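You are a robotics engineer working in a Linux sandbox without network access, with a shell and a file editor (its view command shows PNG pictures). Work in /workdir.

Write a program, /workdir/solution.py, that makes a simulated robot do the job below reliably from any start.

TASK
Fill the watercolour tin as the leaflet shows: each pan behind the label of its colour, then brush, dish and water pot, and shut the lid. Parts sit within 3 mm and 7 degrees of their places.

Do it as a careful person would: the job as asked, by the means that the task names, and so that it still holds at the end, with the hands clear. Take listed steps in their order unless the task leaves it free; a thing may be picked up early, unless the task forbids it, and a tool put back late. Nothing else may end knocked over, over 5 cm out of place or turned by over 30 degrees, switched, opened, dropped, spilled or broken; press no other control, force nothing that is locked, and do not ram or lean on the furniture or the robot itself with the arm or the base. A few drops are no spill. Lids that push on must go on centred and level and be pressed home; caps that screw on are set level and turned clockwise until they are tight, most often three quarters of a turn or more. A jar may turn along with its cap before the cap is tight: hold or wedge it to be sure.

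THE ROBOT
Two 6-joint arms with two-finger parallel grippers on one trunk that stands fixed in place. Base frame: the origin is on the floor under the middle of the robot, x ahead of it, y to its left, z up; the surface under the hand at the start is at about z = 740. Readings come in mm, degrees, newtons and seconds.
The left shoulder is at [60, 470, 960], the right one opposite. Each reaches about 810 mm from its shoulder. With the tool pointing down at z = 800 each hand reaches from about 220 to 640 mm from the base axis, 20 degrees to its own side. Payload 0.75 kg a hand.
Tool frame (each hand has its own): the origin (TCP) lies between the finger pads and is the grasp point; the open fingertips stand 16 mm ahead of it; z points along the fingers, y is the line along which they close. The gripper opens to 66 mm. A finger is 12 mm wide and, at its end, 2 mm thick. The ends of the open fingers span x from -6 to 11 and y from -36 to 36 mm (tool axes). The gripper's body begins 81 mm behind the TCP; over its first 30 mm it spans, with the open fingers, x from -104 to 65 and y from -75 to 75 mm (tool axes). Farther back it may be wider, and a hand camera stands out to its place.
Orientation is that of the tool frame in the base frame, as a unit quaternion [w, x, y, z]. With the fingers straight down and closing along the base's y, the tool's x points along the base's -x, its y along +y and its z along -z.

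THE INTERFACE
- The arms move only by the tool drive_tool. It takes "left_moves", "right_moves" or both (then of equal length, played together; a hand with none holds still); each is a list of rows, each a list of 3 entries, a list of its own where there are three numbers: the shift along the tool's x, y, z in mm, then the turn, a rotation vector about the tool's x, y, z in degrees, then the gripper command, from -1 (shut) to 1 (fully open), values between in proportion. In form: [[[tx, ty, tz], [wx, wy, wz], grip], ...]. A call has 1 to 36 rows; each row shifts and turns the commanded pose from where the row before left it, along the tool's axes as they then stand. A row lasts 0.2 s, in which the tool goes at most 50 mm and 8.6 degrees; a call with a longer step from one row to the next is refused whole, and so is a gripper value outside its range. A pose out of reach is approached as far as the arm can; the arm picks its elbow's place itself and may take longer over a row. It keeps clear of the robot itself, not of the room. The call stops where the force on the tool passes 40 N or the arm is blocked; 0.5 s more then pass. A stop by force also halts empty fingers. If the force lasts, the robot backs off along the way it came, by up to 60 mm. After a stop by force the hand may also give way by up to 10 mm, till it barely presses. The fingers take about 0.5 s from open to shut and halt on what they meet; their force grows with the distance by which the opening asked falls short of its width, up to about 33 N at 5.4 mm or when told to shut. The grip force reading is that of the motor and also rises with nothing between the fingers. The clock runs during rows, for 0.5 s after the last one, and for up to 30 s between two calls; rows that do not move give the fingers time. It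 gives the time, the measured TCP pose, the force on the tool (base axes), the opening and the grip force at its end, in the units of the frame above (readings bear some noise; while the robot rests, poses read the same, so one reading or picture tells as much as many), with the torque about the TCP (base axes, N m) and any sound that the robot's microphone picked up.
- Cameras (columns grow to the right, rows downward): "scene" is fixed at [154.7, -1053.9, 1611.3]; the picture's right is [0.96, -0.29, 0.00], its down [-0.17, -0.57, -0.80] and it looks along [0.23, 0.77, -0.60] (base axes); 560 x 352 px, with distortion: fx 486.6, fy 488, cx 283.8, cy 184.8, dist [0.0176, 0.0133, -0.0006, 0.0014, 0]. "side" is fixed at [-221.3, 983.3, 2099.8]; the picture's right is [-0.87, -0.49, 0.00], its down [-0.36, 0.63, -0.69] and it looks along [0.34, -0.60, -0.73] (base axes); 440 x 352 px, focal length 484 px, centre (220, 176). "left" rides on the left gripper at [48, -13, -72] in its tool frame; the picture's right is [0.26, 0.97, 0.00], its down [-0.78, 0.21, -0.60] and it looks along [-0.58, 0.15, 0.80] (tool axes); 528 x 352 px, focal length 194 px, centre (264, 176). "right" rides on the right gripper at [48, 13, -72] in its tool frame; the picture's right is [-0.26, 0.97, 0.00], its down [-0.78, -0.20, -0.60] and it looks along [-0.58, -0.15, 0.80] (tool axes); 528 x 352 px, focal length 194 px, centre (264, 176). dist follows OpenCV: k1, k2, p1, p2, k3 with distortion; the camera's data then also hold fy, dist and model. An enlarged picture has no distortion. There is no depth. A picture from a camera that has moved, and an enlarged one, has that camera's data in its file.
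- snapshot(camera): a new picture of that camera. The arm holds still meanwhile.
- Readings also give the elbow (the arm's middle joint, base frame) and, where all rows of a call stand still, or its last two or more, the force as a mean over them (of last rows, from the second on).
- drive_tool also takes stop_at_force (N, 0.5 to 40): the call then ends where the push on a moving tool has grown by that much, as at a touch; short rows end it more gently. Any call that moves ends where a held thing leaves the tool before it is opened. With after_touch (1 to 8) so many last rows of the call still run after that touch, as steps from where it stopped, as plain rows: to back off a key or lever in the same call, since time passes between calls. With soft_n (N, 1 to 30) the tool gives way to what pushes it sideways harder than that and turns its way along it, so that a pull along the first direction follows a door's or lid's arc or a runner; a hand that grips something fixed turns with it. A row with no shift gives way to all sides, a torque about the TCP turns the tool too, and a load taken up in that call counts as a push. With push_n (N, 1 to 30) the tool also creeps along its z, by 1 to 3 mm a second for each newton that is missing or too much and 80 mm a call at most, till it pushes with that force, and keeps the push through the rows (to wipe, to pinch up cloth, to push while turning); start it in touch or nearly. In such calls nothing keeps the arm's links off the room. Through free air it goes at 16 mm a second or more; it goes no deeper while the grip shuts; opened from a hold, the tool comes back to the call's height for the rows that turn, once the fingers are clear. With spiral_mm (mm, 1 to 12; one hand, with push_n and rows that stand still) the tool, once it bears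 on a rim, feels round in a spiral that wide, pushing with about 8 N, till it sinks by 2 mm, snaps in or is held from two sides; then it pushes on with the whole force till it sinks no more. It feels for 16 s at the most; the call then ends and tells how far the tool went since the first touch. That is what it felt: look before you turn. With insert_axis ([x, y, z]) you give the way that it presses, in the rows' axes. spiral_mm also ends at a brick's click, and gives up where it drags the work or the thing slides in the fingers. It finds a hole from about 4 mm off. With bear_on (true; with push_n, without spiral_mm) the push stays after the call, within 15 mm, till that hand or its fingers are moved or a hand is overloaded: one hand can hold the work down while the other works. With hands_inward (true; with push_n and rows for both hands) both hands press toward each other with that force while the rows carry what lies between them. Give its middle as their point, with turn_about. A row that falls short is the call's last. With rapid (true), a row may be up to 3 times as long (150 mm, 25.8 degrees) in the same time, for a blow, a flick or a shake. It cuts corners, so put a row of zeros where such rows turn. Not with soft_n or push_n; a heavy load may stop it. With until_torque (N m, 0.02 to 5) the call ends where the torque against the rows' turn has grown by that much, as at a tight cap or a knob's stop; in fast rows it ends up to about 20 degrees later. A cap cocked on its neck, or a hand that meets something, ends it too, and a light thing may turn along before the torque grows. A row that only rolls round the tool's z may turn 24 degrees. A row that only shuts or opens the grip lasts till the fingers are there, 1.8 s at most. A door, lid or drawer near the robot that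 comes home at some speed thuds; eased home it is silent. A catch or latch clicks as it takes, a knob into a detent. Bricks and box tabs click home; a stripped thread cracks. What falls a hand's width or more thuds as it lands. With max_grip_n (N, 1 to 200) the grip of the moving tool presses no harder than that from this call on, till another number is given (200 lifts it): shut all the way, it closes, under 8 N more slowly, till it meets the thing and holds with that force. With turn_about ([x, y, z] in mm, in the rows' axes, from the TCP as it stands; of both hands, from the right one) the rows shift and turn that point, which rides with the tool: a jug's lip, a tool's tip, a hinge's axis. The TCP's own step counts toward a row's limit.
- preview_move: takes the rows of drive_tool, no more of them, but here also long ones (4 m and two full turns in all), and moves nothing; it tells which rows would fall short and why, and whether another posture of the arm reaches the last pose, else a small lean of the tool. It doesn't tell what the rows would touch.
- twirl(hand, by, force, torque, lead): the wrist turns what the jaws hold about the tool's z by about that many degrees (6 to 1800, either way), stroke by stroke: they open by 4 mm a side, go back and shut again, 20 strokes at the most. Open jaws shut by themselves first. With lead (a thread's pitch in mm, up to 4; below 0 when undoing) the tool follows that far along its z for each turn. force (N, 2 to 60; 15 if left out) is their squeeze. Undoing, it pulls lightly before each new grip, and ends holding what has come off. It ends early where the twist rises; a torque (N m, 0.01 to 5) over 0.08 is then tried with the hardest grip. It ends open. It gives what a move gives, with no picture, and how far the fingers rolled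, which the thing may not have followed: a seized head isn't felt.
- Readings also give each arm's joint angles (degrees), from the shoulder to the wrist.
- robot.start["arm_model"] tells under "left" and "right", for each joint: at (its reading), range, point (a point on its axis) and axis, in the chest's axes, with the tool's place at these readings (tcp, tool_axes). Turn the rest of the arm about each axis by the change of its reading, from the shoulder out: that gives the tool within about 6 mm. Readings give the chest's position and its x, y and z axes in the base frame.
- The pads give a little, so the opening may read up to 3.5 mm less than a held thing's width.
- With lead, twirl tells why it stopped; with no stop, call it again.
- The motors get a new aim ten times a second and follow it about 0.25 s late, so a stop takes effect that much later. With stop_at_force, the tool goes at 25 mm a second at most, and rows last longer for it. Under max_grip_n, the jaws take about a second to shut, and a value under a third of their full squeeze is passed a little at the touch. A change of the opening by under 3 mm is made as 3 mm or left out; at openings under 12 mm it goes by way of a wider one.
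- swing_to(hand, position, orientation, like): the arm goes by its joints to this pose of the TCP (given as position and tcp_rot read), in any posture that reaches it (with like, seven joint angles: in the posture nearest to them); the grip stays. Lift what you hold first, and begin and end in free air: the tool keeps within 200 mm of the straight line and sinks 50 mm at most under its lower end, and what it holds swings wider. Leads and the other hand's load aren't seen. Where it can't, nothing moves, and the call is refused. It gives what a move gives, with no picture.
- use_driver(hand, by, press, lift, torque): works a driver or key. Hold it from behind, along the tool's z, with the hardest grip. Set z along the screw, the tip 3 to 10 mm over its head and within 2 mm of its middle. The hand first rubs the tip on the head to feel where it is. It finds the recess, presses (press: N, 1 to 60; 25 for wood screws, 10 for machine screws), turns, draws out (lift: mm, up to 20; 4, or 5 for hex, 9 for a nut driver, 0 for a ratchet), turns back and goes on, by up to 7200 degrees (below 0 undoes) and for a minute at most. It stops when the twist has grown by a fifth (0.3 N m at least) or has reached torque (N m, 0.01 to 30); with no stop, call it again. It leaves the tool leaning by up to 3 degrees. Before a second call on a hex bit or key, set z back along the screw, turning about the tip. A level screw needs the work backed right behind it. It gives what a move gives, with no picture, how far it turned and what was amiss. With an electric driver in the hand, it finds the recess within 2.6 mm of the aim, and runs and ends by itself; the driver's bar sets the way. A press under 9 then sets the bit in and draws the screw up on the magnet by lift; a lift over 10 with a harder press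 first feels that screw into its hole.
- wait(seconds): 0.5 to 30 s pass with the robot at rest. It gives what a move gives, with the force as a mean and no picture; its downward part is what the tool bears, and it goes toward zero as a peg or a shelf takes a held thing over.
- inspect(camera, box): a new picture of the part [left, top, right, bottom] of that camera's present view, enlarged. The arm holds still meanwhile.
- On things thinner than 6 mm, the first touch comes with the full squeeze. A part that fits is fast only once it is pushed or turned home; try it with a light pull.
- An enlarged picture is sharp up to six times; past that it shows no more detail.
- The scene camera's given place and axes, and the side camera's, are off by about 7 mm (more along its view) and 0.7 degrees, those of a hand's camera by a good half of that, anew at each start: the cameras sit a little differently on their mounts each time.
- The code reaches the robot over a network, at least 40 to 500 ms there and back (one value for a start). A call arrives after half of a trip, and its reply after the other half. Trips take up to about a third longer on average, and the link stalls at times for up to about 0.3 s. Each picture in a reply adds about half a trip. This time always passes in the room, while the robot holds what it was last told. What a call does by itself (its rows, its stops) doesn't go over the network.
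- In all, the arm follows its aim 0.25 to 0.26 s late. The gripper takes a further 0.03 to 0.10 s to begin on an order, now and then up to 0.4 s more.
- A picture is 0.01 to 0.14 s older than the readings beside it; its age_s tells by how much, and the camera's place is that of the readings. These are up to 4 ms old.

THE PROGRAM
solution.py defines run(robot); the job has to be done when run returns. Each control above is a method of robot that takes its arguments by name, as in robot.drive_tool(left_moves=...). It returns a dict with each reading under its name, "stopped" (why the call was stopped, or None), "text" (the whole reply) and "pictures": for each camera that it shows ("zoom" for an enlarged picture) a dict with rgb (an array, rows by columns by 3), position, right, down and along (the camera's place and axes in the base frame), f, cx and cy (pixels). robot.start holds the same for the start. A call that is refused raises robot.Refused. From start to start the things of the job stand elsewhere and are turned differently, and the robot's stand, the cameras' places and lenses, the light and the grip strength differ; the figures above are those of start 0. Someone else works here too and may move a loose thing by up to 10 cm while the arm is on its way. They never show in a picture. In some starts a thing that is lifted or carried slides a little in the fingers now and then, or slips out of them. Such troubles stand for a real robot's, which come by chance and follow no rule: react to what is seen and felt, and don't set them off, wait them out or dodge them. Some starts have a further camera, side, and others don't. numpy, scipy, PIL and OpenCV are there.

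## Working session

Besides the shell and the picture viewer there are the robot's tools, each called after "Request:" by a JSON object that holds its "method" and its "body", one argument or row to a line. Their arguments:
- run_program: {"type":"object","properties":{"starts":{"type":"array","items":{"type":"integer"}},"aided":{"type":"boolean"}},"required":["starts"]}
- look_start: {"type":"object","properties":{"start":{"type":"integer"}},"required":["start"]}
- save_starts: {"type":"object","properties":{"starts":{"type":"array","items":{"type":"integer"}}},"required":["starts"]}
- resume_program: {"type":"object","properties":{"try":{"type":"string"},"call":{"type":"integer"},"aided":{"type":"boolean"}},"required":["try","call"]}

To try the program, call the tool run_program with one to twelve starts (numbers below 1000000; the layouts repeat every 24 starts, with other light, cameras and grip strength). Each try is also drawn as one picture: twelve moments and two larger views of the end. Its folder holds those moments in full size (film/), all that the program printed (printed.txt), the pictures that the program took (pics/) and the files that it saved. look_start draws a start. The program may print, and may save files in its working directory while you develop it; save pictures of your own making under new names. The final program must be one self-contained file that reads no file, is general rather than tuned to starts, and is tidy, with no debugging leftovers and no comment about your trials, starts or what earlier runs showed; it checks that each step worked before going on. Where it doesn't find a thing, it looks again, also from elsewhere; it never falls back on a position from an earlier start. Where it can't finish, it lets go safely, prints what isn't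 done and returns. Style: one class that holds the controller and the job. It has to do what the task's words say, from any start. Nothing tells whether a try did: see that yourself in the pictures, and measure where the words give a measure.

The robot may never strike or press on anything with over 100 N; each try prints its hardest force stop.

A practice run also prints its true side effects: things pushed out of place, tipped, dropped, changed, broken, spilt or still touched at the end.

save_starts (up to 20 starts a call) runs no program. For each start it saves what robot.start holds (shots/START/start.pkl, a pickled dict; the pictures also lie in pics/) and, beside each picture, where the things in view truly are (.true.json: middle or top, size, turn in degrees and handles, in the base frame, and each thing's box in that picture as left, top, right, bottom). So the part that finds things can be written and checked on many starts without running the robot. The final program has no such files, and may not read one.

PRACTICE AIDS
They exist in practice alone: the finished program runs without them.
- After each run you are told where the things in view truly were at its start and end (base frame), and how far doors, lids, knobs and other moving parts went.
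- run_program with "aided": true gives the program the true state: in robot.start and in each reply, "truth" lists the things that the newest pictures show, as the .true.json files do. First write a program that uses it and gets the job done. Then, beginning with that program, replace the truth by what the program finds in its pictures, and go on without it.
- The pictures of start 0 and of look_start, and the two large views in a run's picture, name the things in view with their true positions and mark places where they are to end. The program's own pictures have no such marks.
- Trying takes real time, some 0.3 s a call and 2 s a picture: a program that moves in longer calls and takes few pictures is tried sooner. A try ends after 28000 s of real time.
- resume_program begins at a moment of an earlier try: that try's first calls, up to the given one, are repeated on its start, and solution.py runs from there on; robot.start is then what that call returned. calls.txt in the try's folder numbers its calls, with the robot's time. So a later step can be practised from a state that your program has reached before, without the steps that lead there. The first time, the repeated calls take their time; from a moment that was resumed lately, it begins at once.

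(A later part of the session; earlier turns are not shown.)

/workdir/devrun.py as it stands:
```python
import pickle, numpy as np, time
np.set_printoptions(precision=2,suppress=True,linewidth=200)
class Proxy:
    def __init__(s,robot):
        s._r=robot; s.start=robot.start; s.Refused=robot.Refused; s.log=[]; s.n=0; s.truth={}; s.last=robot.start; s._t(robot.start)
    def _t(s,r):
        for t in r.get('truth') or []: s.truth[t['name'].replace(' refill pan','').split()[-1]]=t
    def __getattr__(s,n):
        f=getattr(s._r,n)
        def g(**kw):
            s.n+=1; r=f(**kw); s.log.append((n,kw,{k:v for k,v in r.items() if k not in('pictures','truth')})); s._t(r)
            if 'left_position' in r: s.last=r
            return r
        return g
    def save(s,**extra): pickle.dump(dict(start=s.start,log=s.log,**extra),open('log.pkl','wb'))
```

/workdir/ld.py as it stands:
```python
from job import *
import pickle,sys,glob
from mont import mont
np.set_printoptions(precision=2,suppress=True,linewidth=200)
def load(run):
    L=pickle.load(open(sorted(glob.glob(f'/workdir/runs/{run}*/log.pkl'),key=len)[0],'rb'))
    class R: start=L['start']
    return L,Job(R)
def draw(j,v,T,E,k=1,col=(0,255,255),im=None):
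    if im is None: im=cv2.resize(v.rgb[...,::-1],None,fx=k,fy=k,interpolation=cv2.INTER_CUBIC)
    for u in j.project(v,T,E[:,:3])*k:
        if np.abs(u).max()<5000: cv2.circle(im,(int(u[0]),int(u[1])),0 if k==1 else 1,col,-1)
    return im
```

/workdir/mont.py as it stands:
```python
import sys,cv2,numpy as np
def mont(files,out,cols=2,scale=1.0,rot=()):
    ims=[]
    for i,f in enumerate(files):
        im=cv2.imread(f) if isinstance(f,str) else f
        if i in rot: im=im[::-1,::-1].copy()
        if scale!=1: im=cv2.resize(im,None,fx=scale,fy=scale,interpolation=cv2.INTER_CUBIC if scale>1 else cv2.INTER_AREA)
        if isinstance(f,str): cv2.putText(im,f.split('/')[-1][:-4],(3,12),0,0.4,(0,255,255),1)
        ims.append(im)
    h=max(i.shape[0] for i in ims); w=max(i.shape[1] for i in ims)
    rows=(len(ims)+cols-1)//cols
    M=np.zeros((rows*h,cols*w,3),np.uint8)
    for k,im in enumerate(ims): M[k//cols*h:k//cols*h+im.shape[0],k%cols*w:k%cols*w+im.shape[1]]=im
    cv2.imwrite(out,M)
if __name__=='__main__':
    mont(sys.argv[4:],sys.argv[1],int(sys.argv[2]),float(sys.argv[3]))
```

```bash
cd /workdir; ls runs/063_start46 | head; cat runs/063_start46/printed.txt | head -60; sed -n 1,140p runs/063_start46/trace.txt | cut -c1-220
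```

```text
calls.txt
film
film.png
log.pkl
pics
printed.txt
solution.py
trace.txt
Done.
real 667s cpu 104s
[6 v1 6s] eye right 82 [ 43.   15.6 -85. ]
[8 v2 9s]   tin survey_tin OK 598 0.92 0.22 [-62.   27.7   1.5] [-0.6  1.5  0.4] z751.7 tilt1.6
[8 v2 9s] SURVEY right [477.7  32.  751.8] -89.6 lid 135 TRUE [480.0, 30.0, 747.0] -86.0 None
[10 v3 13s]   tin calibrate OK 660 0.96 0.28 [-4.7 -0.2  0.3] [-0.9  0.6 -0. ] z750.2 tilt1.1
[12 v4 16s]   tin calibrate OK 412 0.94 0.3 [ 0.6  0.4 -0.5] [-0.2  0.2 -0.2] z749.8 tilt0.2
[14 v5 20s]   tin calibrate OK 576 0.97 0.34 [0.4 0.1 0.2] [-0.   0.3  0. ] z750.2 tilt0.3
[14 v5 20s] offsets [ 0.6 -0.   0.2 -1.8  0.5 -3.1] [186.06 185.11 186.96]
[18 v7 28s] eye left 74 [ 43.9  -7.4 -89.1]
[20 v8 30s]   tin survey_tin OK 648 0.81 0.15 [-9.9 -6.6 -3.6] [-1.5  1.3 -0.4] z747.9 tilt2.0
[20 v8 30s] SURVEY left [470.   38.5 746.7] -86.5 lid 135 TRUE [480.0, 30.0, 747.0] -86.0 135.0
[22 v9 35s]   tin calibrate OK 628 0.96 0.22 [-1.9  4.2  1.2] [-0.8  0.  -0. ] z751.8 tilt0.9
[24 v10 38s]   tin calibrate OK 464 0.94 0.26 [-3.8  1.3  0.1] [-0.1  0.1  0.4] z750.5 tilt0.1
[26 v11 41s]   tin calibrate OK 550 0.96 0.28 [0.6 0.4 0.2] [-0.4 -0.2 -0.1] z750.4 tilt0.4
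[26 v11 41s] offsets [ 0.5  0.1  0.1 -1.6 -2.4  1.6] [215.38 200.24 195.24]
[29 v12 50s]   tin survey_tin OK 762 0.93 0.24 [  1.5 -10.2  -0. ] [ 0.2  0.1 -0.6] z750.1 tilt0.2
[29 v12 50s] SURVEY right [477.9  28.9 750.3] -86.0 lid 135 TRUE [480.0, 30.0, 747.0] -86.0 135.0
[31 v13 53s]   tin survey_tin OK 744 0.94 0.22 [ 0.3 -0.4  0.2] [0.2 0.2 0. ] z750.3 tilt0.3
[31 v13 53s] SURVEY right [487.6  31.  750.5] -85.4 lid 135 TRUE [480.0, 30.0, 747.0] -86.0 135.0
[33 v14 58s] scan green:416,-170,90/5 purple:416,-241,165/8 brush:599,-204,-90/5 dish:504,-169,93/6 pot:496,-226,0/2
[35 v15 65s] scan green:416,-170,90/5 purple:414,-241,165/5 brush:601,-204,-87/5 dish:503,-168,93/5 pot:497,-227,0/2
[38 v16 78s] scan teal:422,377,81/7 green:416,-170,90/5 brown:546,357,81/2 white:494,370,162/2 yellow:470,283,81/3 orange:593,262,81/6 red:408,294,81/4 pink:531,273,81/6 purple:414,-241,165/5 brush:601,-204,-87/5 dish:50
[40 v17 85s] scan blue:606,344,81/4 teal:421,375,81/5 green:416,-170,90/5 brown:544,355,81/2 white:494,368,162/2 yellow:469,282,81/3 orange:592,261,81/6 red:407,292,81/4 pink:530,271,81/4 purple:414,-241,165/5 brush:601,
[40 v17 85s] BASE ['[0. 0. 0.] [ 0. -0.  0.]', '[-1.6 10.2 -0. ] [-0.   0.   0.6]']
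[40 v17 85s] INSTALL blue
[40 v17 85s] DRAW 42 [487.6  31.  750.5] -85.4 [480.0, 30.0, 747.0]
[42 v18 93s]   tin draw_tin OK 478 0.95 0.29 [-1.   0.5 -0.5] [-0.2 -0.1  0.1] z750.1 tilt0.2
[43 v18 97s]   ease draw_tin z762.1 [-1.   0.  -0.2] [-0.7, 0.3, -0.2] 
[48 v18 101s]   lower -0.5 last 0 (0.1 -0.7 1.0|2) (-0.0 -0.4 0.4|1) (-0.1 0.5 -0.1|3) (-0.7 0.8 -0.5|2)
[54 v19 112s]   tin survey_tin OK 652 0.83 0.14 [-0.4  1.5  0.5] [0.3 0.1 0.4] z750.5 tilt0.4
[54 v19 112s] SURVEY left [447.4  32.6 750.5] -84.9 lid 135 TRUE [442.0, 33.0, 747.0] -86.0 135.0
[54 v19 112s]  plan 0 5.4 ('left', 0, 0) 40.00000000000001 0.1s
[56 v20 118s]   part see_loose 128 1.0 0.4 [-0.7  1.1  0.9] [-0.   0.  -0.6] z761.9
[57 v20 121s]   ease take z769.4 [-0.9  0.1 -0.9] [2.4, -1.0, -0.2] 
[58 v21 121s]   part see_loose 124 0.97 0.4 [-0.6 -0.2  0.1] [-0.   0.  -0.1] z761.9
[59 v21 123s]   ease take z754.4 [1.2 0.7 0.8] [-0.3, 0.2, -0.7] 
[60 v21 124s]   lower 0.8 last 0 
[63 v22 127s]   part see_hold 97 0.76 0.36 [ 0.1 -0.  -0. ] [ 0.  0. -0.] z787.4
[63 v22 127s]   part see_hold 96 0.75 0.35 [ 0.1 -0.   0. ] [ 0.  0. -0.] z787.4
[63 v22 127s]   part see_hold 101 0.79 0.35 [ 0.1 -0.1  0.1] [ 0.  -0.1 -0. ] z787.5
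[63 v22 127s]   part see_hold 90 0.7 0.4 [-0.5 -0.  -1.5] [-0.  2.  0.] z785.9
[65 v23 131s]   part see_hold 66 0.52 0.22 [-0. -0.  0.] [ 0.  0. -0.] z794.1
[65 v23 131s]   part see_hold 68 0.53 0.22 [-0.1 -0.   0. ] [ 0.  0. -0.] z794.1
[65 v23 131s]   part see_hold 73 0.57 0.22 [-0.1 -0.1  0.1] [ 0.   0.5 -0. ] z794.2
[65 v23 131s]   part see_hold 73 0.57 0.4 [-0.6 -0.1 -1.1] [0.  2.2 0. ] z792.9
[66 v24 131s]   tin see_both OK 385 0.9 0.25 [-1.8  3.5 -0.8] [-0.3 -0.  -0.1] z750.1 tilt0.2
[68 v24 136s]   ease insert z768.9 [-0.9  0.6 -1.1] [-0.9, 1.6, -0.8] 
[69 v25 136s]   part see_hold 77 0.6 0.29 [-0. -0.  0.] [ 0.  0. -0.] z774.1
[69 v25 136s]   part see_hold 78 0.61 0.29 [-0. -0.  0.] [ 0.  0. -0.] z774.1
[69 v25 136s]   part see_hold 78 0.61 0.29 [ 0.1 -0.   0.4] [ 0.   0.4 -0. ] z774.4
[69 v25 136s]   part see_hold 80 0.62 0.4 [ 0.  -0.   0.3] [ 0.   0.5 -0. ] z774.3
[70 v26 136s]   tin see_both OK 328 0.9 0.25 [ 0.8 -0.   0.2] [-0.1 -0.  -0. ] z750.3 tilt0.2
[79 v26 144s]   lower -0.1 last -3.5 (0.5 -0.7 0.4|2) (0.5 -0.7 0.8|1) (-0.4 0.7 -0.8|2) (1.0 -0.6 0.9|2) (0.4 -0.2 1.7|2) (-0.2 -0.1 1.5|3) (0.4 -0.7 2.3|3) (0.9 -1.3 4.6|10)
[82 v26 149s]   LETGO calls 3 rose 35.1 at [1.3 0.6 0. ] tilt 0
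[83 v27 149s]   tin see_slot OK 337 0.92 0.3 [0.2 0.2 0.1] [-0.1 -0.2 -0.1] z750.1 tilt0.2
[83 v27 149s]   seat blue 119 0.93 margin 0.035 [0.6 0.5 0.2] [ 0. -0. -0.]
[83 v27 149s]  HOME blue [0.6 0.5 0.2] [ 0. -0. -0.] TRUE [433.0, 134.0, 751.0] tilt 0 off [ 0.4 -0.1] dyaw 0.0 tin [442.0, 33.0] -86.0
[83 v27 149s] INSTALL teal
[83 v27 149s]  plan 0 2.2 ('left', 0, 0) 40.00000000000001 0.1s
[85 v28 152s]   part see_loose 128 1.0 0.4 [ 1.4 -0.2  1.2] [-0.   0.  -0.6] z762.2
[86 v28 156s]   ease take z769.7 [ 0.3 -0.4  1.4] [-3.6, 0.4, -0.6] 
[87 v29 156s]   part see_loose 120 0.94 0.4 [-0.2 -0.3  0.2] [-0.   0.  -0.1] z762.4
[88 v29 158s]   ease take z754.9 [-0.3 -0.1  0.2] [-0.5, -0.5, -0.4] 
[89 v29 159s]   lower 0.2 last 0 
[92 v30 162s]   part see_hold 101 0.79 0.37 [ 0. -0.  0.] [ 0.  0. -0.] z792.1
[92 v30 162s]   part see_hold 100 0.78 0.37 [ 0. -0.  0.] [ 0.  0. -0.] z792.1
[92 v30 162s]   part see_hold 106 0.83 0.37 [ 0.1 -0.2  0.2] [0. 0. 0.] z792.2
[92 v30 162s]   part see_hold 107 0.84 0.4 [ 0.1 -0.2  0.2] [0. 0. 0.] z792.3
[94 v31 166s]   part see_hold 60 0.47 0.2 [ 0. -0.  0.] [ 0.  0. -0.] z798.7
[94 v31 166s]   part see_hold 59 0.46 0.2 [-0. -0.  0.] [ 0.  0. -0.] z798.7
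[94 v31 166s]   part see_hold 70 0.55 0.21 [ 1.4 -0.  -0.6] [ 0.   6.9 -0. ] z798.1
[94 v31 166s]   part see_hold 61 0.48 0.4 [-2.3 -0.  -2.2] [ 0.  -0.7  0. ] z796.5
[95 v32 166s]   tin see_both OK 323 0.9 0.29 [-0.6 -1.  -0.3] [0.1 0.1 0.1] z749.9 tilt0.2
[97 v32 170s]   ease insert z767.6 [0.6 0.2 1.9] [2.5, -2.8, -0.1] 
[98 v33 170s]   part see_hold 65 0.51 0.25 [ 0. -0.  0.] [ 0.  0. -0.] z776.8
[98 v33 170s]   part see_hold 68 0.53 0.26 [ 7.4 -0.   0. ] [ 0.  0. -0.] z776.9
[98 v33 170s]   part see_hold 85 0.66 0.27 [ 7.6 -0.1 -1.6] [ 0.  -5.1 -0. ] z775.3
[98 v33 170s]   part see_hold 82 0.64 0.4 [ 0.  -0.1  0.1] [ 0.   1.2 -0. ] z777.0
[99 v34 170s]   tin see_both OK 270 0.86 0.27 [ 0.2 -0.2  0.2] [-0.1  0.1 -0.1] z750.3 tilt0.3
[106 v34 178s]   lower 1.2 last -3.5 (-0.6 0.0 -3.1|-4) (0.3 1.1 -1.8|3) (0.5 -0.1 -0.9|1) (1.1 -0.8 1.2|4) (1.1 -0.8 3.5|7) (1.3 -1.0 5.3|14)
[109 v34 184s]   LETGO calls 3 rose 34.6 at [1.4 0.9 1.4] tilt 5
[110 v35 184s]   tin see_slot OK 454 0.94 0.31 [0.3 0.2 0. ] [-0.1 -0.1  0.1] z750.2 tilt0.3
[110 v35 184s]   seat teal 74 0.58 margin -0.030 False
[112 v36 187s]   tin see_slot OK 421 0.93 0.31 [ 0.  -0.6  0.5] [ 0.  -0.2 -0.1] z750.5 tilt0.3
[112 v36 187s]   seat teal 86 0.67 margin -0.063 False
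[114 v37 190s]   tin see_slot OK 569 0.98 0.31 [-0.4  0.8  0.3] [0.1 0.1 0.2] z750.8 tilt0.1
[114 v37 190s]   seat teal 82 0.64 margin -0.040 False
[114 v37 190s]  NOT HOME teal False TRUE [438.0, 75.0, 755.0] tilt 9 off [8.7 0.7] dyaw 1.0 tin [442.0, 33.0] -86.0
[114 v37 190s] INSTALL teal
[116 v38 193s]   tin see_slot OK 539 0.96 0.29 [-0.1 -0.4 -0.2] [-0.1  0.1 -0. ] z750.7 tilt0.2
[116 v38 193s]   seat teal 84 0.66 margin -0.043 False
[118 v39 196s]   tin see_slot OK 434 0.94 0.31 [ 0.5 -0.4 -0. ] [-0.1 -0.2 -0.2] z750.5 tilt0.3
[118 v39 196s]   seat teal 85 0.66 margin -0.063 False
[120 v40 200s]   tin see_slot OK 577 0.98 0.31 [-0.5  0.9  0.2] [0.2 0.1 0.1] z750.8 tilt0.1
[120 v40 200s]   seat teal 87 0.68 margin -0.039 False
[120 v40 200s]  NOT HOME teal False TRUE [438.0, 75.0, 755.0] tilt 9 off [8.7 0.7] dyaw 1.0 tin [442.0, 33.0] -86.0
[122 v41 203s] scan teal:446,77,96/4 green:416,-170,90/5 brown:544,355,81/2 white:494,368,162/2 yellow:469,282,81/3 orange:592,261,81/6 red:407,292,81/4 pink:530,271,81/4 purple:414,-241,165/5 brush:601,-204,-87/5 dish:5
[122 v41 203s]  plan 0 1.2 ('left', 0, 0) 35.00000000000001 0.0s
[124 v42 210s]   part see_loose 111 0.87 0.27 [-0.2  0.6 -1.3] [-0.  -0.  -0.8] z759.7
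[125 v42 213s]   ease take z767.2 [-0.5  0.6 -0.2] [-0.2, -1.0, -0.6] 
[126 v43 213s]   part see_loose 85 0.66 0.26 [ 0.   0.1 -0.1] [ 0.  -0.  -0.1] z759.5
[126 v43 213s]   part see_loose 64 0.5 0.23 [-1.   0.3  1.1] [-0.  0. -1.] z755.1
[126 v43 213s]   part see_loose 76 0.59 0.27 [1.7 2.2 7.8] [-0.5  0.4 -0.1] z767.5
[126 v43 213s]   part see_loose 100 0.78 0.29 [-0.6  0.1  0.9] [ 1.4 -4.9 -0.3] z760.7
[126 v43 213s]   part see_loose 84 0.66 0.26 [14.4  2.1  2.7] [-2.7 17.2  1.9] z766.7
[126 v43 213s]   part see_loose 95 0.74 0.27 [ 1.8 -0.6  9.8] [9.5 5.9 1.9] z769.2
[126 v43 213s]   part see_loose 97 0.76 0.29 [0.1 0.8 2.6] [-9.3  8.4 -2.2] z762.3
[127 v43 216s]   ease take z752.0 [0.1 0.5 0.8] [0.8, -0.9, -0.3] 
[128 v43 217s]   lower 0.8 last 0 
[131 v44 220s]   part see_hold 48 0.38 0.22 [ 0. -0. -0.] [0. 0. 0.] z787.2
[131 v44 220s]   part see_hold 52 0.41 0.24 [13.7 -0.  -0. ] [0. 0. 0.] z787.2
[131 v44 220s]   part see_hold 74 0.58 0.3 [0.  0.  1.7] [0.  9.2 0. ] z788.9
[131 v44 220s]   part see_hold 72 0.56 0.4 [ 0.  -0.   1.6] [0.  9.3 0. ] z788.8
[133 v45 222s]   part see_hold 43 0.34 0.19 [ 0. -0. -0.] [0. 0. 0.] z790.1
[133 v45 222s]   part see_hold 57 0.45 0.2 [-2.1 -0.   0. ] [0. 0. 0.] z790.1
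[133 v45 222s]   part see_hold 61 0.48 0.24 [ 0.  -0.   1.6] [ 0.   9.3 -0. ] z791.8
[133 v45 222s]   part see_hold 64 0.5 0.4 [ 0.  -0.1  0.6] [0.  5.2 0. ] z790.7
[134 v46 222s]   tin see_both OK 336 0.92 0.29 [ 0.3 -0.1 -1. ] [ 0.   0.2 -0.1] z750.0 tilt0.1
[136 v46 227s]   ease insert z768.1 [0.3 0.1 1.2] [-5.9, 6.1, -0.4] 
[137 v47 227s]   part see_hold 48 0.38 0.24 [ 0.1 -0.  -0. ] [ 0.  0. -0.] z776.1
[137 v47 227s]   part see_hold 63 0.49 0.27 [ 7.3 -0.  -0. ] [0. 0. 0.] z776.1
[137 v47 227s]   part see_hold 59 0.46 0.29 [ 0.  -0.   1.5] [0.  8.1 0. ] z777.6
[137 v47 227s]   part see_hold 59 0.46 0.4 [ 0.  -0.1  1. ] [0.  5.7 0.1] z777.1
[138 v48 227s]   tin see_both OK 272 0.86 0.27 [0.  0.3 0. ] [-0.1  0.1  0.1] z750.1 tilt0.2
[146 v48 234s]   lower 1.8 last -3.5 (0.2 -0.5 -1.0|2) (0.1 0.0 -0.6|2) (-0.0 0.4 -1.2|1) (-0.4 0.2 -0.2|2) (-0.2 1.4 -0.6|3) (0.7 0.3 2.0|7) (1.0 -2.0 4.6|9)
[149 v48 239s]   LETGO calls 3 rose 35.3 at [2.7 0.8 1.7] tilt 0
[150 v49 239s]   tin see_slot OK 408 0.94 0.26 [1.  0.5 0.4] [-0.  -0.2 -0. ] z750.3 tilt0.2
[150 v49 239s]   seat teal 106 0.83 margin -0.134 [2.1 0.6 3.4] [-0.2 -8.4  1.2]
[152 v50 242s]   tin see_slot OK 426 0.93 0.32 [-0.8 -0.9  0.3] [-0.2 -0.1 -0.1] z750.6 tilt0.3
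[152 v50 242s]   seat teal 123 0.96 margin -0.161 [1.9 0.5 3.3] [ 0.3 -8.7  0.8]
[152 v50 242s]  NOT HOME teal [1.9 0.5 3.3] [ 0.3 -8.7  0.8] TRUE [438.0, 81.0, 754.0] tilt 8 off [2.7 0.2] dyaw 1.0 tin [443.0, 33.0] -86.0
[152 v50 242s] INSTALL teal
[154 v51 245s]   tin see_slot OK 531 0.96 0.31 [-0.3  0.5 -0. ] [0.1 0.1 0.1] z750.7 tilt0.2
[154 v51 245s]   seat teal 123 0.96 margin -0.145 [2.  0.4 3.4] [ 0.4 -8.4  1. ]
[156 v52 248s]   tin see_slot OK 443 0.96 0.29 [ 0.5 -0.4 -0.1] [-0.1 -0.1 -0.1] z750.5 tilt0.3
[156 v52 248s]   seat teal 125 0.98 margin -0.164 [1.9 0.5 3.3] [ 0.1 -8.2  1.1]
[156 v52 248s]  NOT HOME teal [1.9 0.5 3.3] [ 0.1 -8.2  1.1] TRUE [438.0, 81.0, 754.0] tilt 8 off [2.7 0.2] dyaw 1.0 tin [443.0, 33.0] -86.0
[156 v52 248s]  plan 0 4.0 ('left', 0, 180) 35.0 0.1s
[158 v53 251s]   part see_loose 127 0.99 0.32 [ 0.1  0.4 -1. ] [-0.7 -0.9  0.1] z760.5
[159 v53 254s]   ease take z767.9 [-0.5  0.2  0.1] [-3.2, 2.9, -1.1] 
[160 v54 254s]   part see_loose 101 0.79 0.24 [ 0.2  0.3 -0.1] [ 0.2  0.5 -0.2] z760.4
```

```bash
cd /workdir; cat show.py; ls runs/063_start46/pics | sed -n 55,80p; sed -n 140,175p runs/063_start46/trace.txt | cut -c1-200
```

```text
from ld import *
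def show(L,j,idx,cols=3,out='pics/m.png',scale=1):
    ims=[]
    for i in idx:
        v=L['views'][i]; im=v.rgb[...,::-1].copy()
        for k,(p,e) in enumerate(getattr(v,'fits',[])):
            if len(e): draw(j,v,p,e,im=im,col=[(0,255,255),(0,0,255),(255,0,255),(255,255,0)][k%4])
        cv2.putText(im,f'{i} {v.tag}',(4,14),0,.5,(0,255,255)); ims.append(im)
    mont(ims,out,cols,scale)
if __name__=='__main__':
    L,j=load(sys.argv[1]); idx=[int(a) for a in sys.argv[2:]]; show(L,j,idx,3 if len(idx)!=4 else 2)
082_zoom.json
082_zoom.png
083_left.json
083_left.png
087_zoom.json
087_zoom.png
088_left.json
088_left.png
102_zoom.json
102_zoom.png
105_zoom.json
105_zoom.png
107_zoom.json
107_zoom.png
113_zoom.json
113_zoom.png
115_zoom.json
115_zoom.png
116_left.json
116_left.png
120_zoom.json
120_zoom.png
121_left.json
121_left.png
133_zoom.json
133_zoom.png
[160 v54 254s]   part see_loose 101 0.79 0.24 [ 0.2  0.3 -0.1] [ 0.2  0.5 -0.2] z760.4
[160 v54 254s]   part see_loose 59 0.46 0.17 [-5.4  0.2  0.7] [ 0.  -0.  -1.4] z754.7
[160 v54 254s]   part see_loose 102 0.8 0.24 [ 0.3  0.4 -0.5] [-0.2 -0.1 -0.5] z760.0
[160 v54 254s]   part see_loose 78 0.61 0.21 [-5.5  0.3 -3.6] [  2.4 -20.9   0.4] z758.7
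[160 v54 254s]   part see_loose 89 0.7 0.25 [-5.8 -1.2  8. ] [-1.7  0.5 -1.7] z766.3
[160 v54 254s]   part see_loose 88 0.69 0.27 [-8.3 -3.2  6. ] [ 13.2 -15.   -4.8] z767.1
[160 v54 254s]   part see_loose 88 0.69 0.25 [-8.4  0.3  7.1] [ -7.7 -11.3   2.8] z767.3
[161 v54 258s]   ease take z753.0 [0.7 0.6 1.5] [-3.4, 1.9, -0.1] 
[163 v54 260s]   lower 0.1 last 0 (0.9 0.1 0.1|2)
[166 v55 263s]   part see_hold 64 0.5 0.26 [-0.  0. -0.] [-0. -0.  0.] z788.1
[166 v55 263s]   part see_hold 66 0.52 0.26 [-0.1  0.   0. ] [-0. -0.  0.] z788.1
[166 v55 263s]   part see_hold 77 0.6 0.26 [ 0.5  0.1 -1.4] [-0. -2. -0.] z786.7
[166 v55 263s]   part see_hold 77 0.6 0.4 [ 0.5  0.1 -1.4] [-0. -2. -0.] z786.7
[168 v56 265s]   part see_hold 49 0.38 0.21 [-0.  0.  0.] [-0. -0. -0.] z792.7
[168 v56 265s]   part see_hold 60 0.47 0.21 [-2.2  0.   0. ] [-0. -0. -0.] z792.7
[168 v56 265s]   part see_hold 63 0.49 0.22 [-1.8 -0.   0.2] [-0.  -6.7  0. ] z793.0
[168 v56 265s]   part see_hold 62 0.48 0.4 [ 2.1  0.1 -1.6] [-0.  1.  0.] z791.1
[169 v57 265s]   tin see_both OK 337 0.91 0.3 [-0.1  1.4 -0.8] [ 0.3  0.3 -0. ] z749.9 tilt0.2
[171 v57 269s]   ease insert z767.0 [-1.3  0.9 -2.6] [0.5, 0.3, -0.1] 
[172 v58 269s]   part see_hold 61 0.48 0.31 [-0.1  0.  -0. ] [-0. -0.  0.] z772.3
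[172 v58 269s]   part see_hold 63 0.49 0.3 [-0.1  0.   0. ] [-0. -0.  0.] z772.3
[172 v58 269s]   part see_hold 80 0.62 0.31 [-0.4  0.1  0.9] [-0.  -0.3  0. ] z773.2
[172 v58 269s]   part see_hold 63 0.49 0.4 [ 2.  -0.  -1.3] [0.  1.3 0.1] z771.0
[173 v59 269s]   tin see_both OK 282 0.9 0.27 [0.2 0.2 0.1] [-0.2 -0.1 -0. ] z750.1 tilt0.2
[181 v59 277s]   lower 1.6 last -3.5 (0.5 -0.5 0.5|2) (-0.0 0.0 0.1|1) (0.1 0.4 -0.6|2) (-0.3 0.3 -0.3|2) (-0.3 -0.4 1.5|2) (-0.1 -0.7 2.9|7) (0.4 -1.1 5.3|11)
[184 v59 282s]   LETGO calls 3 rose 36.1 at [ 0.5 -0.3  1.7] tilt 0
[185 v60 282s]   tin see_slot OK 397 0.92 0.29 [ 0.1 -0.2  0. ] [-0.1 -0.  -0.1] z750.1 tilt0.3
[185 v60 282s]   seat teal 113 0.88 margin 0.033 [ 0.2 -0.1  0.3] [ 0.  -0.1 -0.1]
[185 v60 282s]  HOME teal [ 0.2 -0.1  0.3] [ 0.  -0.1 -0.1] TRUE [438.0, 83.0, 751.0] tilt 0 off [ 0.6 -0.7] dyaw 0.0 tin [444.0, 33.0] -86.0
[185 v60 282s] INSTALL green
[185 v60 282s]  plan 0 35.0 ('right', 25, 180) 40.0 1.0s
[188 v61 291s]   part see_loose 128 1.0 0.4 [-1.2 -0.2  2.1] [ 0.  -0.1  1.6] z763.1
[189 v61 294s]   ease take z772.8 [0.8 0.8 0.7] [0.6, 0.0, -0.8] 
[190 v62 294s]   part see_loose 128 1.0 0.39 [-0.2  0.   0.1] [ 0.  -0.1  0. ] z763.3
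[191 v62 297s]   ease take z757.9 [-1.2  0.2 -0.6] [-1.9, 0.4, -0.4] 
[192 v62 298s]   lower -0.6 last 0 
```

```bash
cd /workdir; python3 show.py runs/063_start46 29 30 32 31 33 24 2>&1 | tail -3; python3 - <<'E'
from ld import *
L,j=load('runs/063_start46')
for i in range(27,36): print(i, L['views'][i].tag)
E
```

```text
    L=pickle.load(open(sorted(glob.glob(f'/workdir/runs/{run}*/log.pkl'),key=len)[0],'rb'))
                       ~~~~~~~~~~~~~~~~~~~~~~~~~~~~~~~~~~~~~~~~~~~~~~~~~~~~~~~~~~^^^
IndexError: list index out of rangeTraceback (most recent call last):
  File "<stdin>", line 2, in <module>
  File "/workdir/ld.py", line 6, in load
    L=pickle.load(open(sorted(glob.glob(f'/workdir/runs/{run}*/log.pkl'),key=len)[0],'rb'))
                       ~~~~~~~~~~~~~~~~~~~~~~~~~~~~~~~~~~~~~~~~~~~~~~~~~~~~~~~~~~^^^
IndexError: list index out of range
```

View /workdir/pics/m.png

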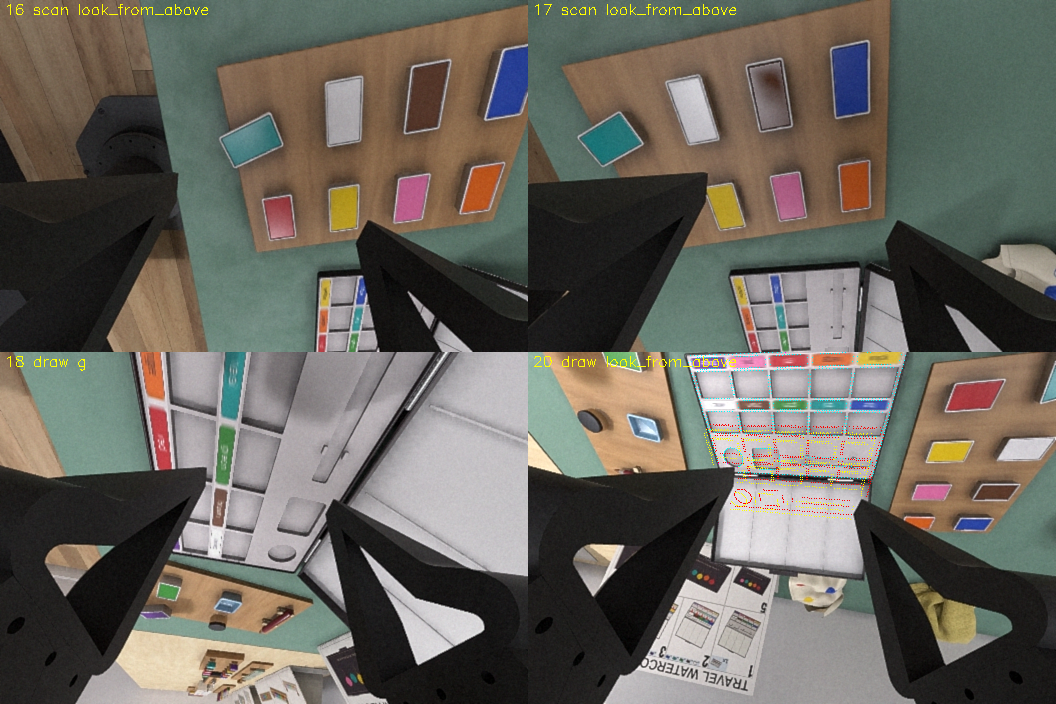

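```bash
cd /workdir; cat ld.py; python3 show.py 063_start46 28 29 30 31 32 23 2>&1 | tail -3; python3 - <<'E'
from ld import *
L,j=load('063_start46')
for i in range(20,36): print(i, L['views'][i].tag)
E
```

```text
from job import *
import pickle,sys,glob
from mont import mont
np.set_printoptions(precision=2,suppress=True,linewidth=200)
def load(run):
    L=pickle.load(open(sorted(glob.glob(f'/workdir/runs/{run}*/log.pkl'),key=len)[0],'rb'))
    class R: start=L['start']
    return L,Job(R)
def draw(j,v,T,E,k=1,col=(0,255,255),im=None):
    if im is None: im=cv2.resize(v.rgb[...,::-1],None,fx=k,fy=k,interpolation=cv2.INTER_CUBIC)
    for u in j.project(v,T,E[:,:3])*k:
        if np.abs(u).max()<5000: cv2.circle(im,(int(u[0]),int(u[1])),0 if k==1 else 1,col,-1)
    return im
20 blue confirm
21 blue confirm
22 blue see_hold
23 blue see_hold
24 blue see_both
25 blue see_hold
26 blue see_both
27 blue see_slot
28 teal confirm
29 teal confirm
30 teal see_hold
31 teal see_hold
32 teal see_both
33 teal see_hold
34 teal see_both
35 teal see_slot
```

View /workdir/pics/m.png

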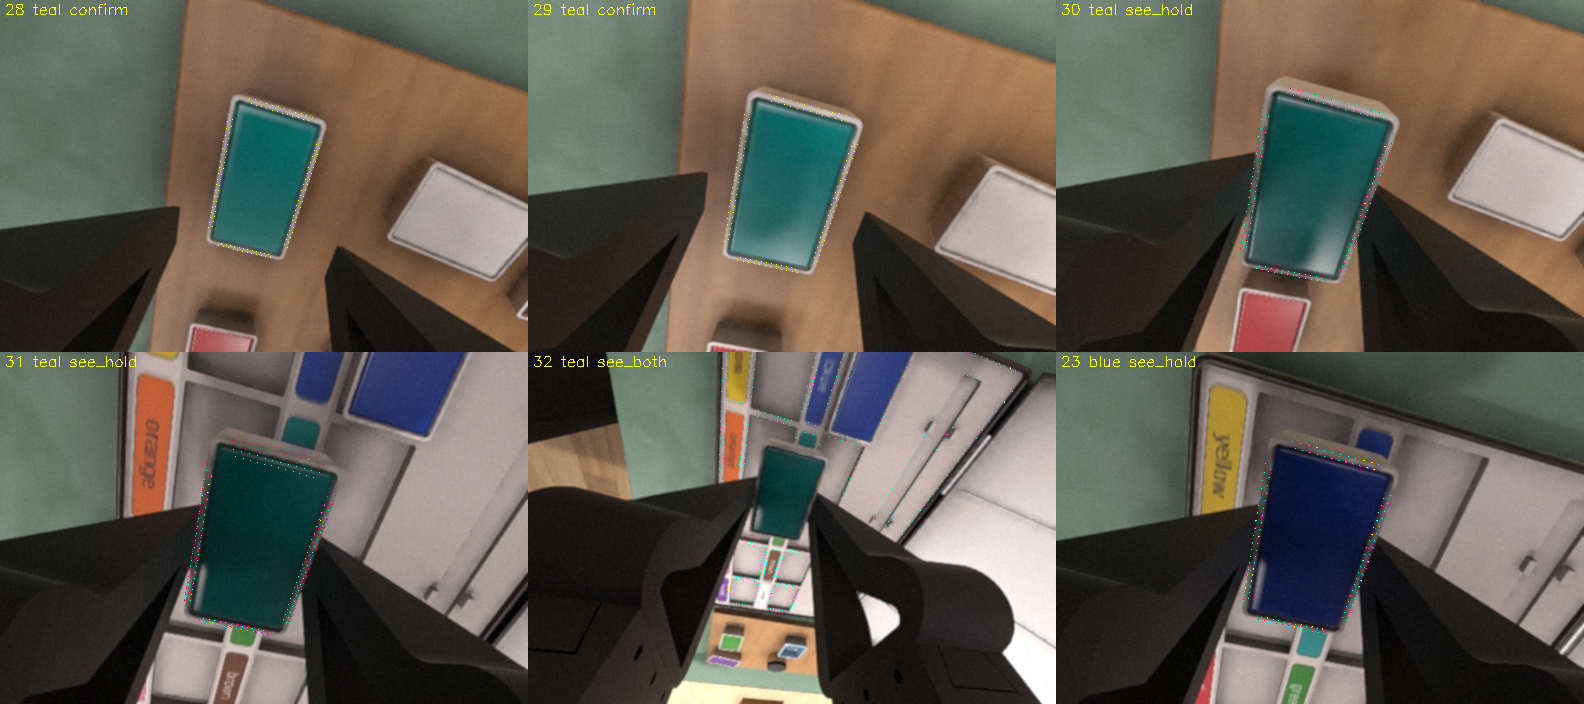

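```bash
cd /workdir; cat devbase.py | head -150; cat holdan.py; ls runs | grep -E '^0(5[0-9]|6)' | tr '\n' ' '; ls runs/*/log.pkl | wc -l; df -h /workdir | tail -1
```

```text
from job import *
from devrun import *
import traceback,sys,time,copy,glob
def rel(A,B): D=inv(A)@B; return f'{D[:3,3].round(1)} {turn_of(D).round(1)}'
def tr(P,n):
    if n not in P.truth or 'tin' not in P.truth: return ''
    t=P.truth[n]; tin=P.truth['tin']; T=level(tin['centre'][:2]+[0],tin['yaw'])
    return f"TRUE {t['centre']} tilt {t['tilt']} off {(carry(inv(T),t['centre'])[:2]-SLOTS[n]).round(1)} dyaw {(t['yaw']-tin['yaw']+45)%90-45} tin {tin['centre'][:2]} {tin['yaw']}"
class Dev(Job):
    def __init__(s,robot):
        s.moves=[]; s.views=[]; s.tag=''; s.f=open('trace.txt','w'); super().__init__(robot)
    def say(s,*a): print(f'[{s.robot.n} v{len(s.views)-1} {s.robot.last.get("clock",0):.0f}s]',*a,file=s.f,flush=True)
    steps=None
    def ease(s,arm,g,*a,**k):
        q=arm.joints.copy(); e=super().ease(arm,g,*a,**k); s.moves.append((arm.name,q,arm.joints.copy(),g,e,arm.lag.copy(),sys._getframe(1).f_code.co_name))
        f=s.robot.last[arm.name+'_contact_force']; t=s.robot.last['text']; snd=' '.join(l for l in t.split('\n') if 'click' in l or 'thud' in l or 'sound' in l)
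        if s.steps is not None: s.steps.append(f'({e[0]:.1f} {e[1]:.1f} {e[2]:.1f}|{f[2]:.0f}{snd})')
        else: s.say('  ease',sys._getframe(1).f_code.co_name,f'z{g[2,3]:.1f}',e.round(1),f,snd)
        return e
    def look(s,arm,*a,**k):
        v=super().look(arm,*a,**k); v.arm=arm.name; v.truth=dict(s.robot.truth); v.tag=s.tag+' '+sys._getframe(1+(sys._getframe(1).f_code.co_name=='look_at')).f_code.co_name; v.call=s.robot.n; v.fits=[]; v.calls=[]; s.views.append(v); return v
    def fit(s,view,image,guess,start,edges,*a):
        r=super().fit(view,image,guess,start,edges,*a); s.lastfit=r
        if hasattr(view,'fits'): view.fits.append((r[0],edges))
        return r
    def search(s,*a): r=super().search(*a); s.lastscore=r[1]; return r
    def match(s,view,kind,guess,spread,pivot=None,*a):
        r=super().match(view,kind,guess,spread,pivot,*a); p,h,sh=s.lastfit
        view.calls.append(('part',[n for n,x in KINDS.items() if x is kind][0],guess,spread,pivot,r))
        s.say('  part',sys._getframe(2).f_code.co_name,h,round(sh,2),round(float(s.lastscore),2),rel(guess,r[0]),f'z{r[0][2,3]:.1f}'); return r
    def lower(s,arm,g,c,l):
        s.steps=[]; h=super().lower(arm,g,c,l); s.say('  lower',round(h,1),'last',round(l,1),' '.join(s.steps)); s.steps=None; return h
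    def see_tin(s,view,*a,**k):
        g=s.tin; r=super().see_tin(view,*a,**k); p,h,sh=s.lastfit
        view.calls.append(('tin',[(x.seated,x.rest) for x in s.parts],g,a,k,r))
        s.say('  tin',sys._getframe(1).f_code.co_name,'OK' if r is not None else 'FAIL',h,round(sh,2),round(float(s.lastscore),2),rel(g,r) if r is not None else '',f'z{p[2,3]:.1f} tilt{tilt_of(p):.1f}'); return r
    def calibrate_eye(s,arm): r=super().calibrate_eye(arm); s.say('eye',arm.name,r[0],r[1][:3,3].round(1)); return r
    def calibrate(s,arm): s.tag='cal'; super().calibrate(arm); s.say('offsets',arm.offset.round(1),arm.white); s.tag='scan'
    def scan(s,*a):
        super().scan(*a); s.say('scan',' '.join(f'{p.name}:{p.pose[0,3]:.0f},{p.pose[1,3]:.0f},{yaw_of(p.pose):.0f}/{colour_misfit(p.colour,p):.0f}' for p in s.parts if p.pose is not None and not p.seated))
    def plan(s,part,spots):
        t=time.time(); r=super().plan(part,spots); s.say(' plan',len(spots),round(r[0],1),r[1] and (r[1].name,round(tilt_of(r[2])),round(yaw_of(r[2]))),r[3],f'{time.time()-t:.1f}s'); return r
    limit=2200
    def scan_at(s,*a):
        if s.robot.last.get('clock',0)>s.limit: raise SystemError('too long')
        return super().scan_at(*a)
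    def install(s,part): s.tag=part.name; s.say('INSTALL',part.name); s.checkpoint(); super().install(part)
    def raise_lid(s): s.tag='lid'; s.say('RAISE'); super().raise_lid()
    def press_lid(s): s.tag='lid'; s.say('PRESS'); super().press_lid(); s.say('PRESSED',s.pressed)
    def close_lid(s): s.tag='lid'; s.say('CLOSE'); s.checkpoint(); super().close_lid()
    def review(s): s.tag='review'; s.say('REVIEW'); s.checkpoint(); super().review()
    def prepare(s): super().prepare(); s.say('BASE',[rel(np.eye(4),inv(s.tin)@a.base@s.tin) for a in s.arms])
    def see_face(s,view):
        t=time.time(); r=super().see_face(view); s.say('  face',r is not None,s.lastfit[1:],f'{time.time()-t:.1f}s'); return r
    def survey_tin(s,arm):
        r=super().survey_tin(arm); T=s.robot.truth
        s.say('SURVEY',arm.name,s.tin[:3,3].round(1),round(yaw_of(s.tin),1),'lid',round(s.lid_angle,1),'TRUE',*((T['tin']['centre'],T['tin']['yaw'],T.get('lid',{}).get('now')) if 'tin' in T else ())); return r
    points=None
    def checkpoint(s):
        if s.points is None: s.points={}
        strip=lambda o,*k:{a:copy.deepcopy(b) for a,b in vars(o).items() if a not in k}
        s.points[s.robot.n]=dict(parts=[strip(p,'kind') for p in s.parts],arms=[dict(strip(a,'part'),part=a.part and a.part.name) for a in s.arms],arm=s.arm.name,
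            job={k:getattr(s,k) for k in ('tin','surveyed','drawn_to','mat','lid_angle','shut','ready','full','pressed')})
    def restore(s,c):
        for p,d in zip(s.parts,c['parts']): vars(p).update(d)
        for a,d in zip(s.arms,c['arms']): vars(a).update(d); a.part=a.part and [p for p in s.parts if p.name==a.part][0]
        vars(s).update(c['job']); s.arm=[a for a in s.arms if a.name==c['arm']][0]
    def travel(s,arm,goal):
        s.engage(arm); f=s.move
        def g(a,*route,**k):
            ps=[s.hand(arm),*route]; r=[min(s.room_by_lid(arm,p) for p in between(a_,b_,10)) for a_,b_ in zip(ps,ps[1:])]
            if min(r)<10: s.say('  TIGHT',sys._getframe(2).f_code.co_name,arm.name,np.round(r))
            del s.move; f(a,*route,**k)
        s.move=g; super().travel(arm,goal)
    def draw_tin(s,d):
        t=s.tag; s.tag='draw'; s.say('DRAW',round(d),s.tin[:3,3].round(1),round(yaw_of(s.tin),1),s.robot.truth.get('tin',{}).get('centre'))
        try: super().draw_tin(d)
        finally: s.tag=t
    def slide(s,part): s.say('SLIDE'); super().slide(part)
    def see_seat(s,view,part):
        r=super().see_seat(view,part); view.calls.append(('seat',part.name,s.tin,r)); s.say('  seat',part.name,s.lastfit[1],round(s.lastfit[2],2),f'margin {r[1]:.3f}',r[0] is not None and rel(s.tin@part.slot,r[0])); return r
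    def verify(s,part,arm=None):
        super().verify(part,arm); s.say(' HOME' if part.seated else ' NOT HOME',part.name,part.rest is not None and rel(part.slot,part.rest),tr(s.robot,part.name))
    def let_go(s,arm):
        n=s.robot.n; z=s.hand(arm)[2,3]; h=inv(s.tin@arm.part.slot)@s.hand(arm)@arm.hold; t=tilt_of(s.hand(arm)); super().let_go(arm); s.say('  LETGO calls',s.robot.n-n,'rose',round(s.hand(arm)[2,3]-z,1),'at',h[:3,3].round(1),f'tilt {t:.0f}')
    def back_off(s): s.say('TROUBLE',sys.exc_info()[1],s.arm.opening); super().back_off()
KINDS=dict(PAN=PAN,DISH=DISH,POT=POT,BRUSH=BRUSH,PALE_PAN=PALE_PAN)
def main(robot,exp=lambda j,P:j.run(),cls=Dev,resume=None):
    P=Proxy(robot); t=time.time()
    if resume:
        P.old=pickle.load(open(f'/workdir/runs/{resume[0]}/log.pkl','rb')); P.start=P.old['start']; P.n=resume[1]
    j=cls(P)
    if resume and resume[1] in (P.old.get('points') or {}): j.restore(P.old['points'][resume[1]])
    try: exp(j,P)
    except Exception: traceback.print_exc(file=sys.stdout)
    for a in j.arms: a.part=None
    P.save(moves=j.moves,views=j.views,arms=j.arms,points=j.points)
    print(f'real {time.time()-t:.0f}s cpu {time.process_time():.0f}s')
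_print=print
def quiet():
    import job; seen={}
    def p(*a):
        k=' '.join(map(str,a)); seen[k]=seen.get(k,0)+1
        if seen[k]<=2: _print(k)
    job.print=p
quiet()
class Dropper(Dev):
    """practice only: lets a carried part go at a random moment"""
    rate=.3; only=None; seed=0
    def __init__(s,robot):
        super().__init__(robot); s.rng=np.random.default_rng(int(abs(robot.start['left_position'][0])*10+abs(robot.start['right_position'][1])*100+np.sum(robot.start['pictures']['scene']['rgb'][0]))+s.seed); s.when=None; s.dropped={}
    def fetch(s,part):
        n=s.dropped.get(part.name,0)
        s.when=None if n or s.rng.random()>(s.only or {}).get(part.name,s.rate) else int(s.rng.choice([0,1,2],p=[.25,.6,.15]))
        super().fetch(part)
    def move(s,arm,*g,**k):
        s.armed=False
        if arm.part and s.when is not None:
            s.armed=s.when==0; s.when=s.when-1 if s.when else None
        super().move(arm,*g,**k)
    armed=False
    def drive(s,arm,commands,rest=0):
        if not(s.armed and arm.part): return super().drive(arm,commands,rest)
        s.armed=False; s.dropped[arm.part.name]=1; k=int(s.rng.integers(1,len(commands)-1)); w=s.width(arm.part.kind,arm.hold)
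        f=s.robot.drive_tool
        def g(**kw):
            rows=kw[arm.name+'_moves']
            rows=rows[:k+3]
            for r in rows[k:k+2]: r[2]=(w+5)/33-1
            kw[arm.name+'_moves']=rows+[[[0,0,0],[0,0,0],-1.]]*3
            del s.robot.drive_tool
            return dict(f(**kw),stopped='the held thing left the tool')
        s.robot.drive_tool=g
        s.say('DROP',arm.part.name,k,len(commands),(inv(s.tin)@commands[k])[:3,3].round())
        super().drive(arm,commands,rest)
    def find(s,part):
        super().find(part); s.say('FOUND',part.name,part.pose[:3,3].round(),round(yaw_of(part.pose)),tr(s.robot,part.name))
from ld import *
from devbase import rel
L,j=load('019'); V=L['views']; ref=None
def snap(hold,kind):
    d=hold[:3,1]*np.sign(hold[1,1]); ax=np.cross(d,[0,1,0]); c=carry(hold,[0,0,-kind.size[2]/2])
    h=frame(c*[1,0,1],turn(np.degrees(ax)))@frame(-c)@hold; return h
for i,v in enumerate(V[:128]):
    c=[c for c in v.calls if c[0]=='part' and c[4].get('holding')]
    if not c: continue
    kind=dict(PAN=PAN,BRUSH=BRUSH)[c[0][1]]
    if 'fetch' in v.tag:
        ref=snap(inv(v.hand)@c[0][2],kind); print(v.tag,'ref',ref[:3,3]); hold=ref
    image,mask=j.tone(v,kind),j.hidden(v,holding=True); masked=np.where(mask,np.nan,image)
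    E=carry_edges(hold,kind.edges(carry(inv(v.hand@hold),v.camera[:3,3]))); C=E[64:] if kind is PAN else E
    p0,h0,s0=j.fit(v,image,v.hand,v.hand,j.in_sight(v,mask,v.hand,E),(2,),np.array([.1,.2,.1,.1,.1,.1]))
    sp=np.array([.5,7,.5,3,.3,3])
    p,_=j.search(lambda P:j.contrast(v,masked,P,C,.6),v.hand,sp,5000)
    p,h,s=j.fit(v,image,v.hand,p,j.in_sight(v,mask,p,E),(4,3,2),sp/3)
    ch=s>max(s0+.12,.75)
    if ch: hold=inv(v.hand)@p@hold
    print('  ',i,f'{s0:.2f} {s:.2f}',rel(v.hand,p),'CHANGED total '+rel(np.eye(4),hold@inv(ref)) if ch else '')
050_start148 051_start168 051_start169 051_start170 051_start171 051_start173 051_start174 051_start175 051_start177 051_start178 051_start179 052_start180 052_start181 052_start182 052_start183 052_start184 052_start185 053_start192 053_start193 053_start194 053_start195 053_start196 053_start197 053_start198 053_start199 053_start200 053_start201 053_start202 053_start203 054_start196 054_start204 054_start205 054_start206 054_start207 054_start208 054_start209 054_start210 054_start211 054_start216 054_start217 054_start218 055_start219 055_start220 056_start221 056_start222 056_start223 056_start224 056_start225 056_start226 056_start227 056_start228 056_start229 056_start230 056_start231 056_start232 057_start228 058_start233 058_start234 058_start240 058_start245 058_start246 058_start247 058_start248 058_start250 058_start252 058_start253 058_start254 058_start256 059_start20 059_start21 059_start22 059_start23 059_start312 059_start313 059_start314 059_start315 059_start316 059_start317 059_start318 059_start319 060_start20 060_start21 061_start20 061_start21 062_start20 063_start20 063_start21 063_start270 063_start274 063_start280 063_start44 063_start45 063_start46 063_start47 063_start68 063_start69 063_start70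 249
/dev/vda        252G   35G   47G  43% /
```

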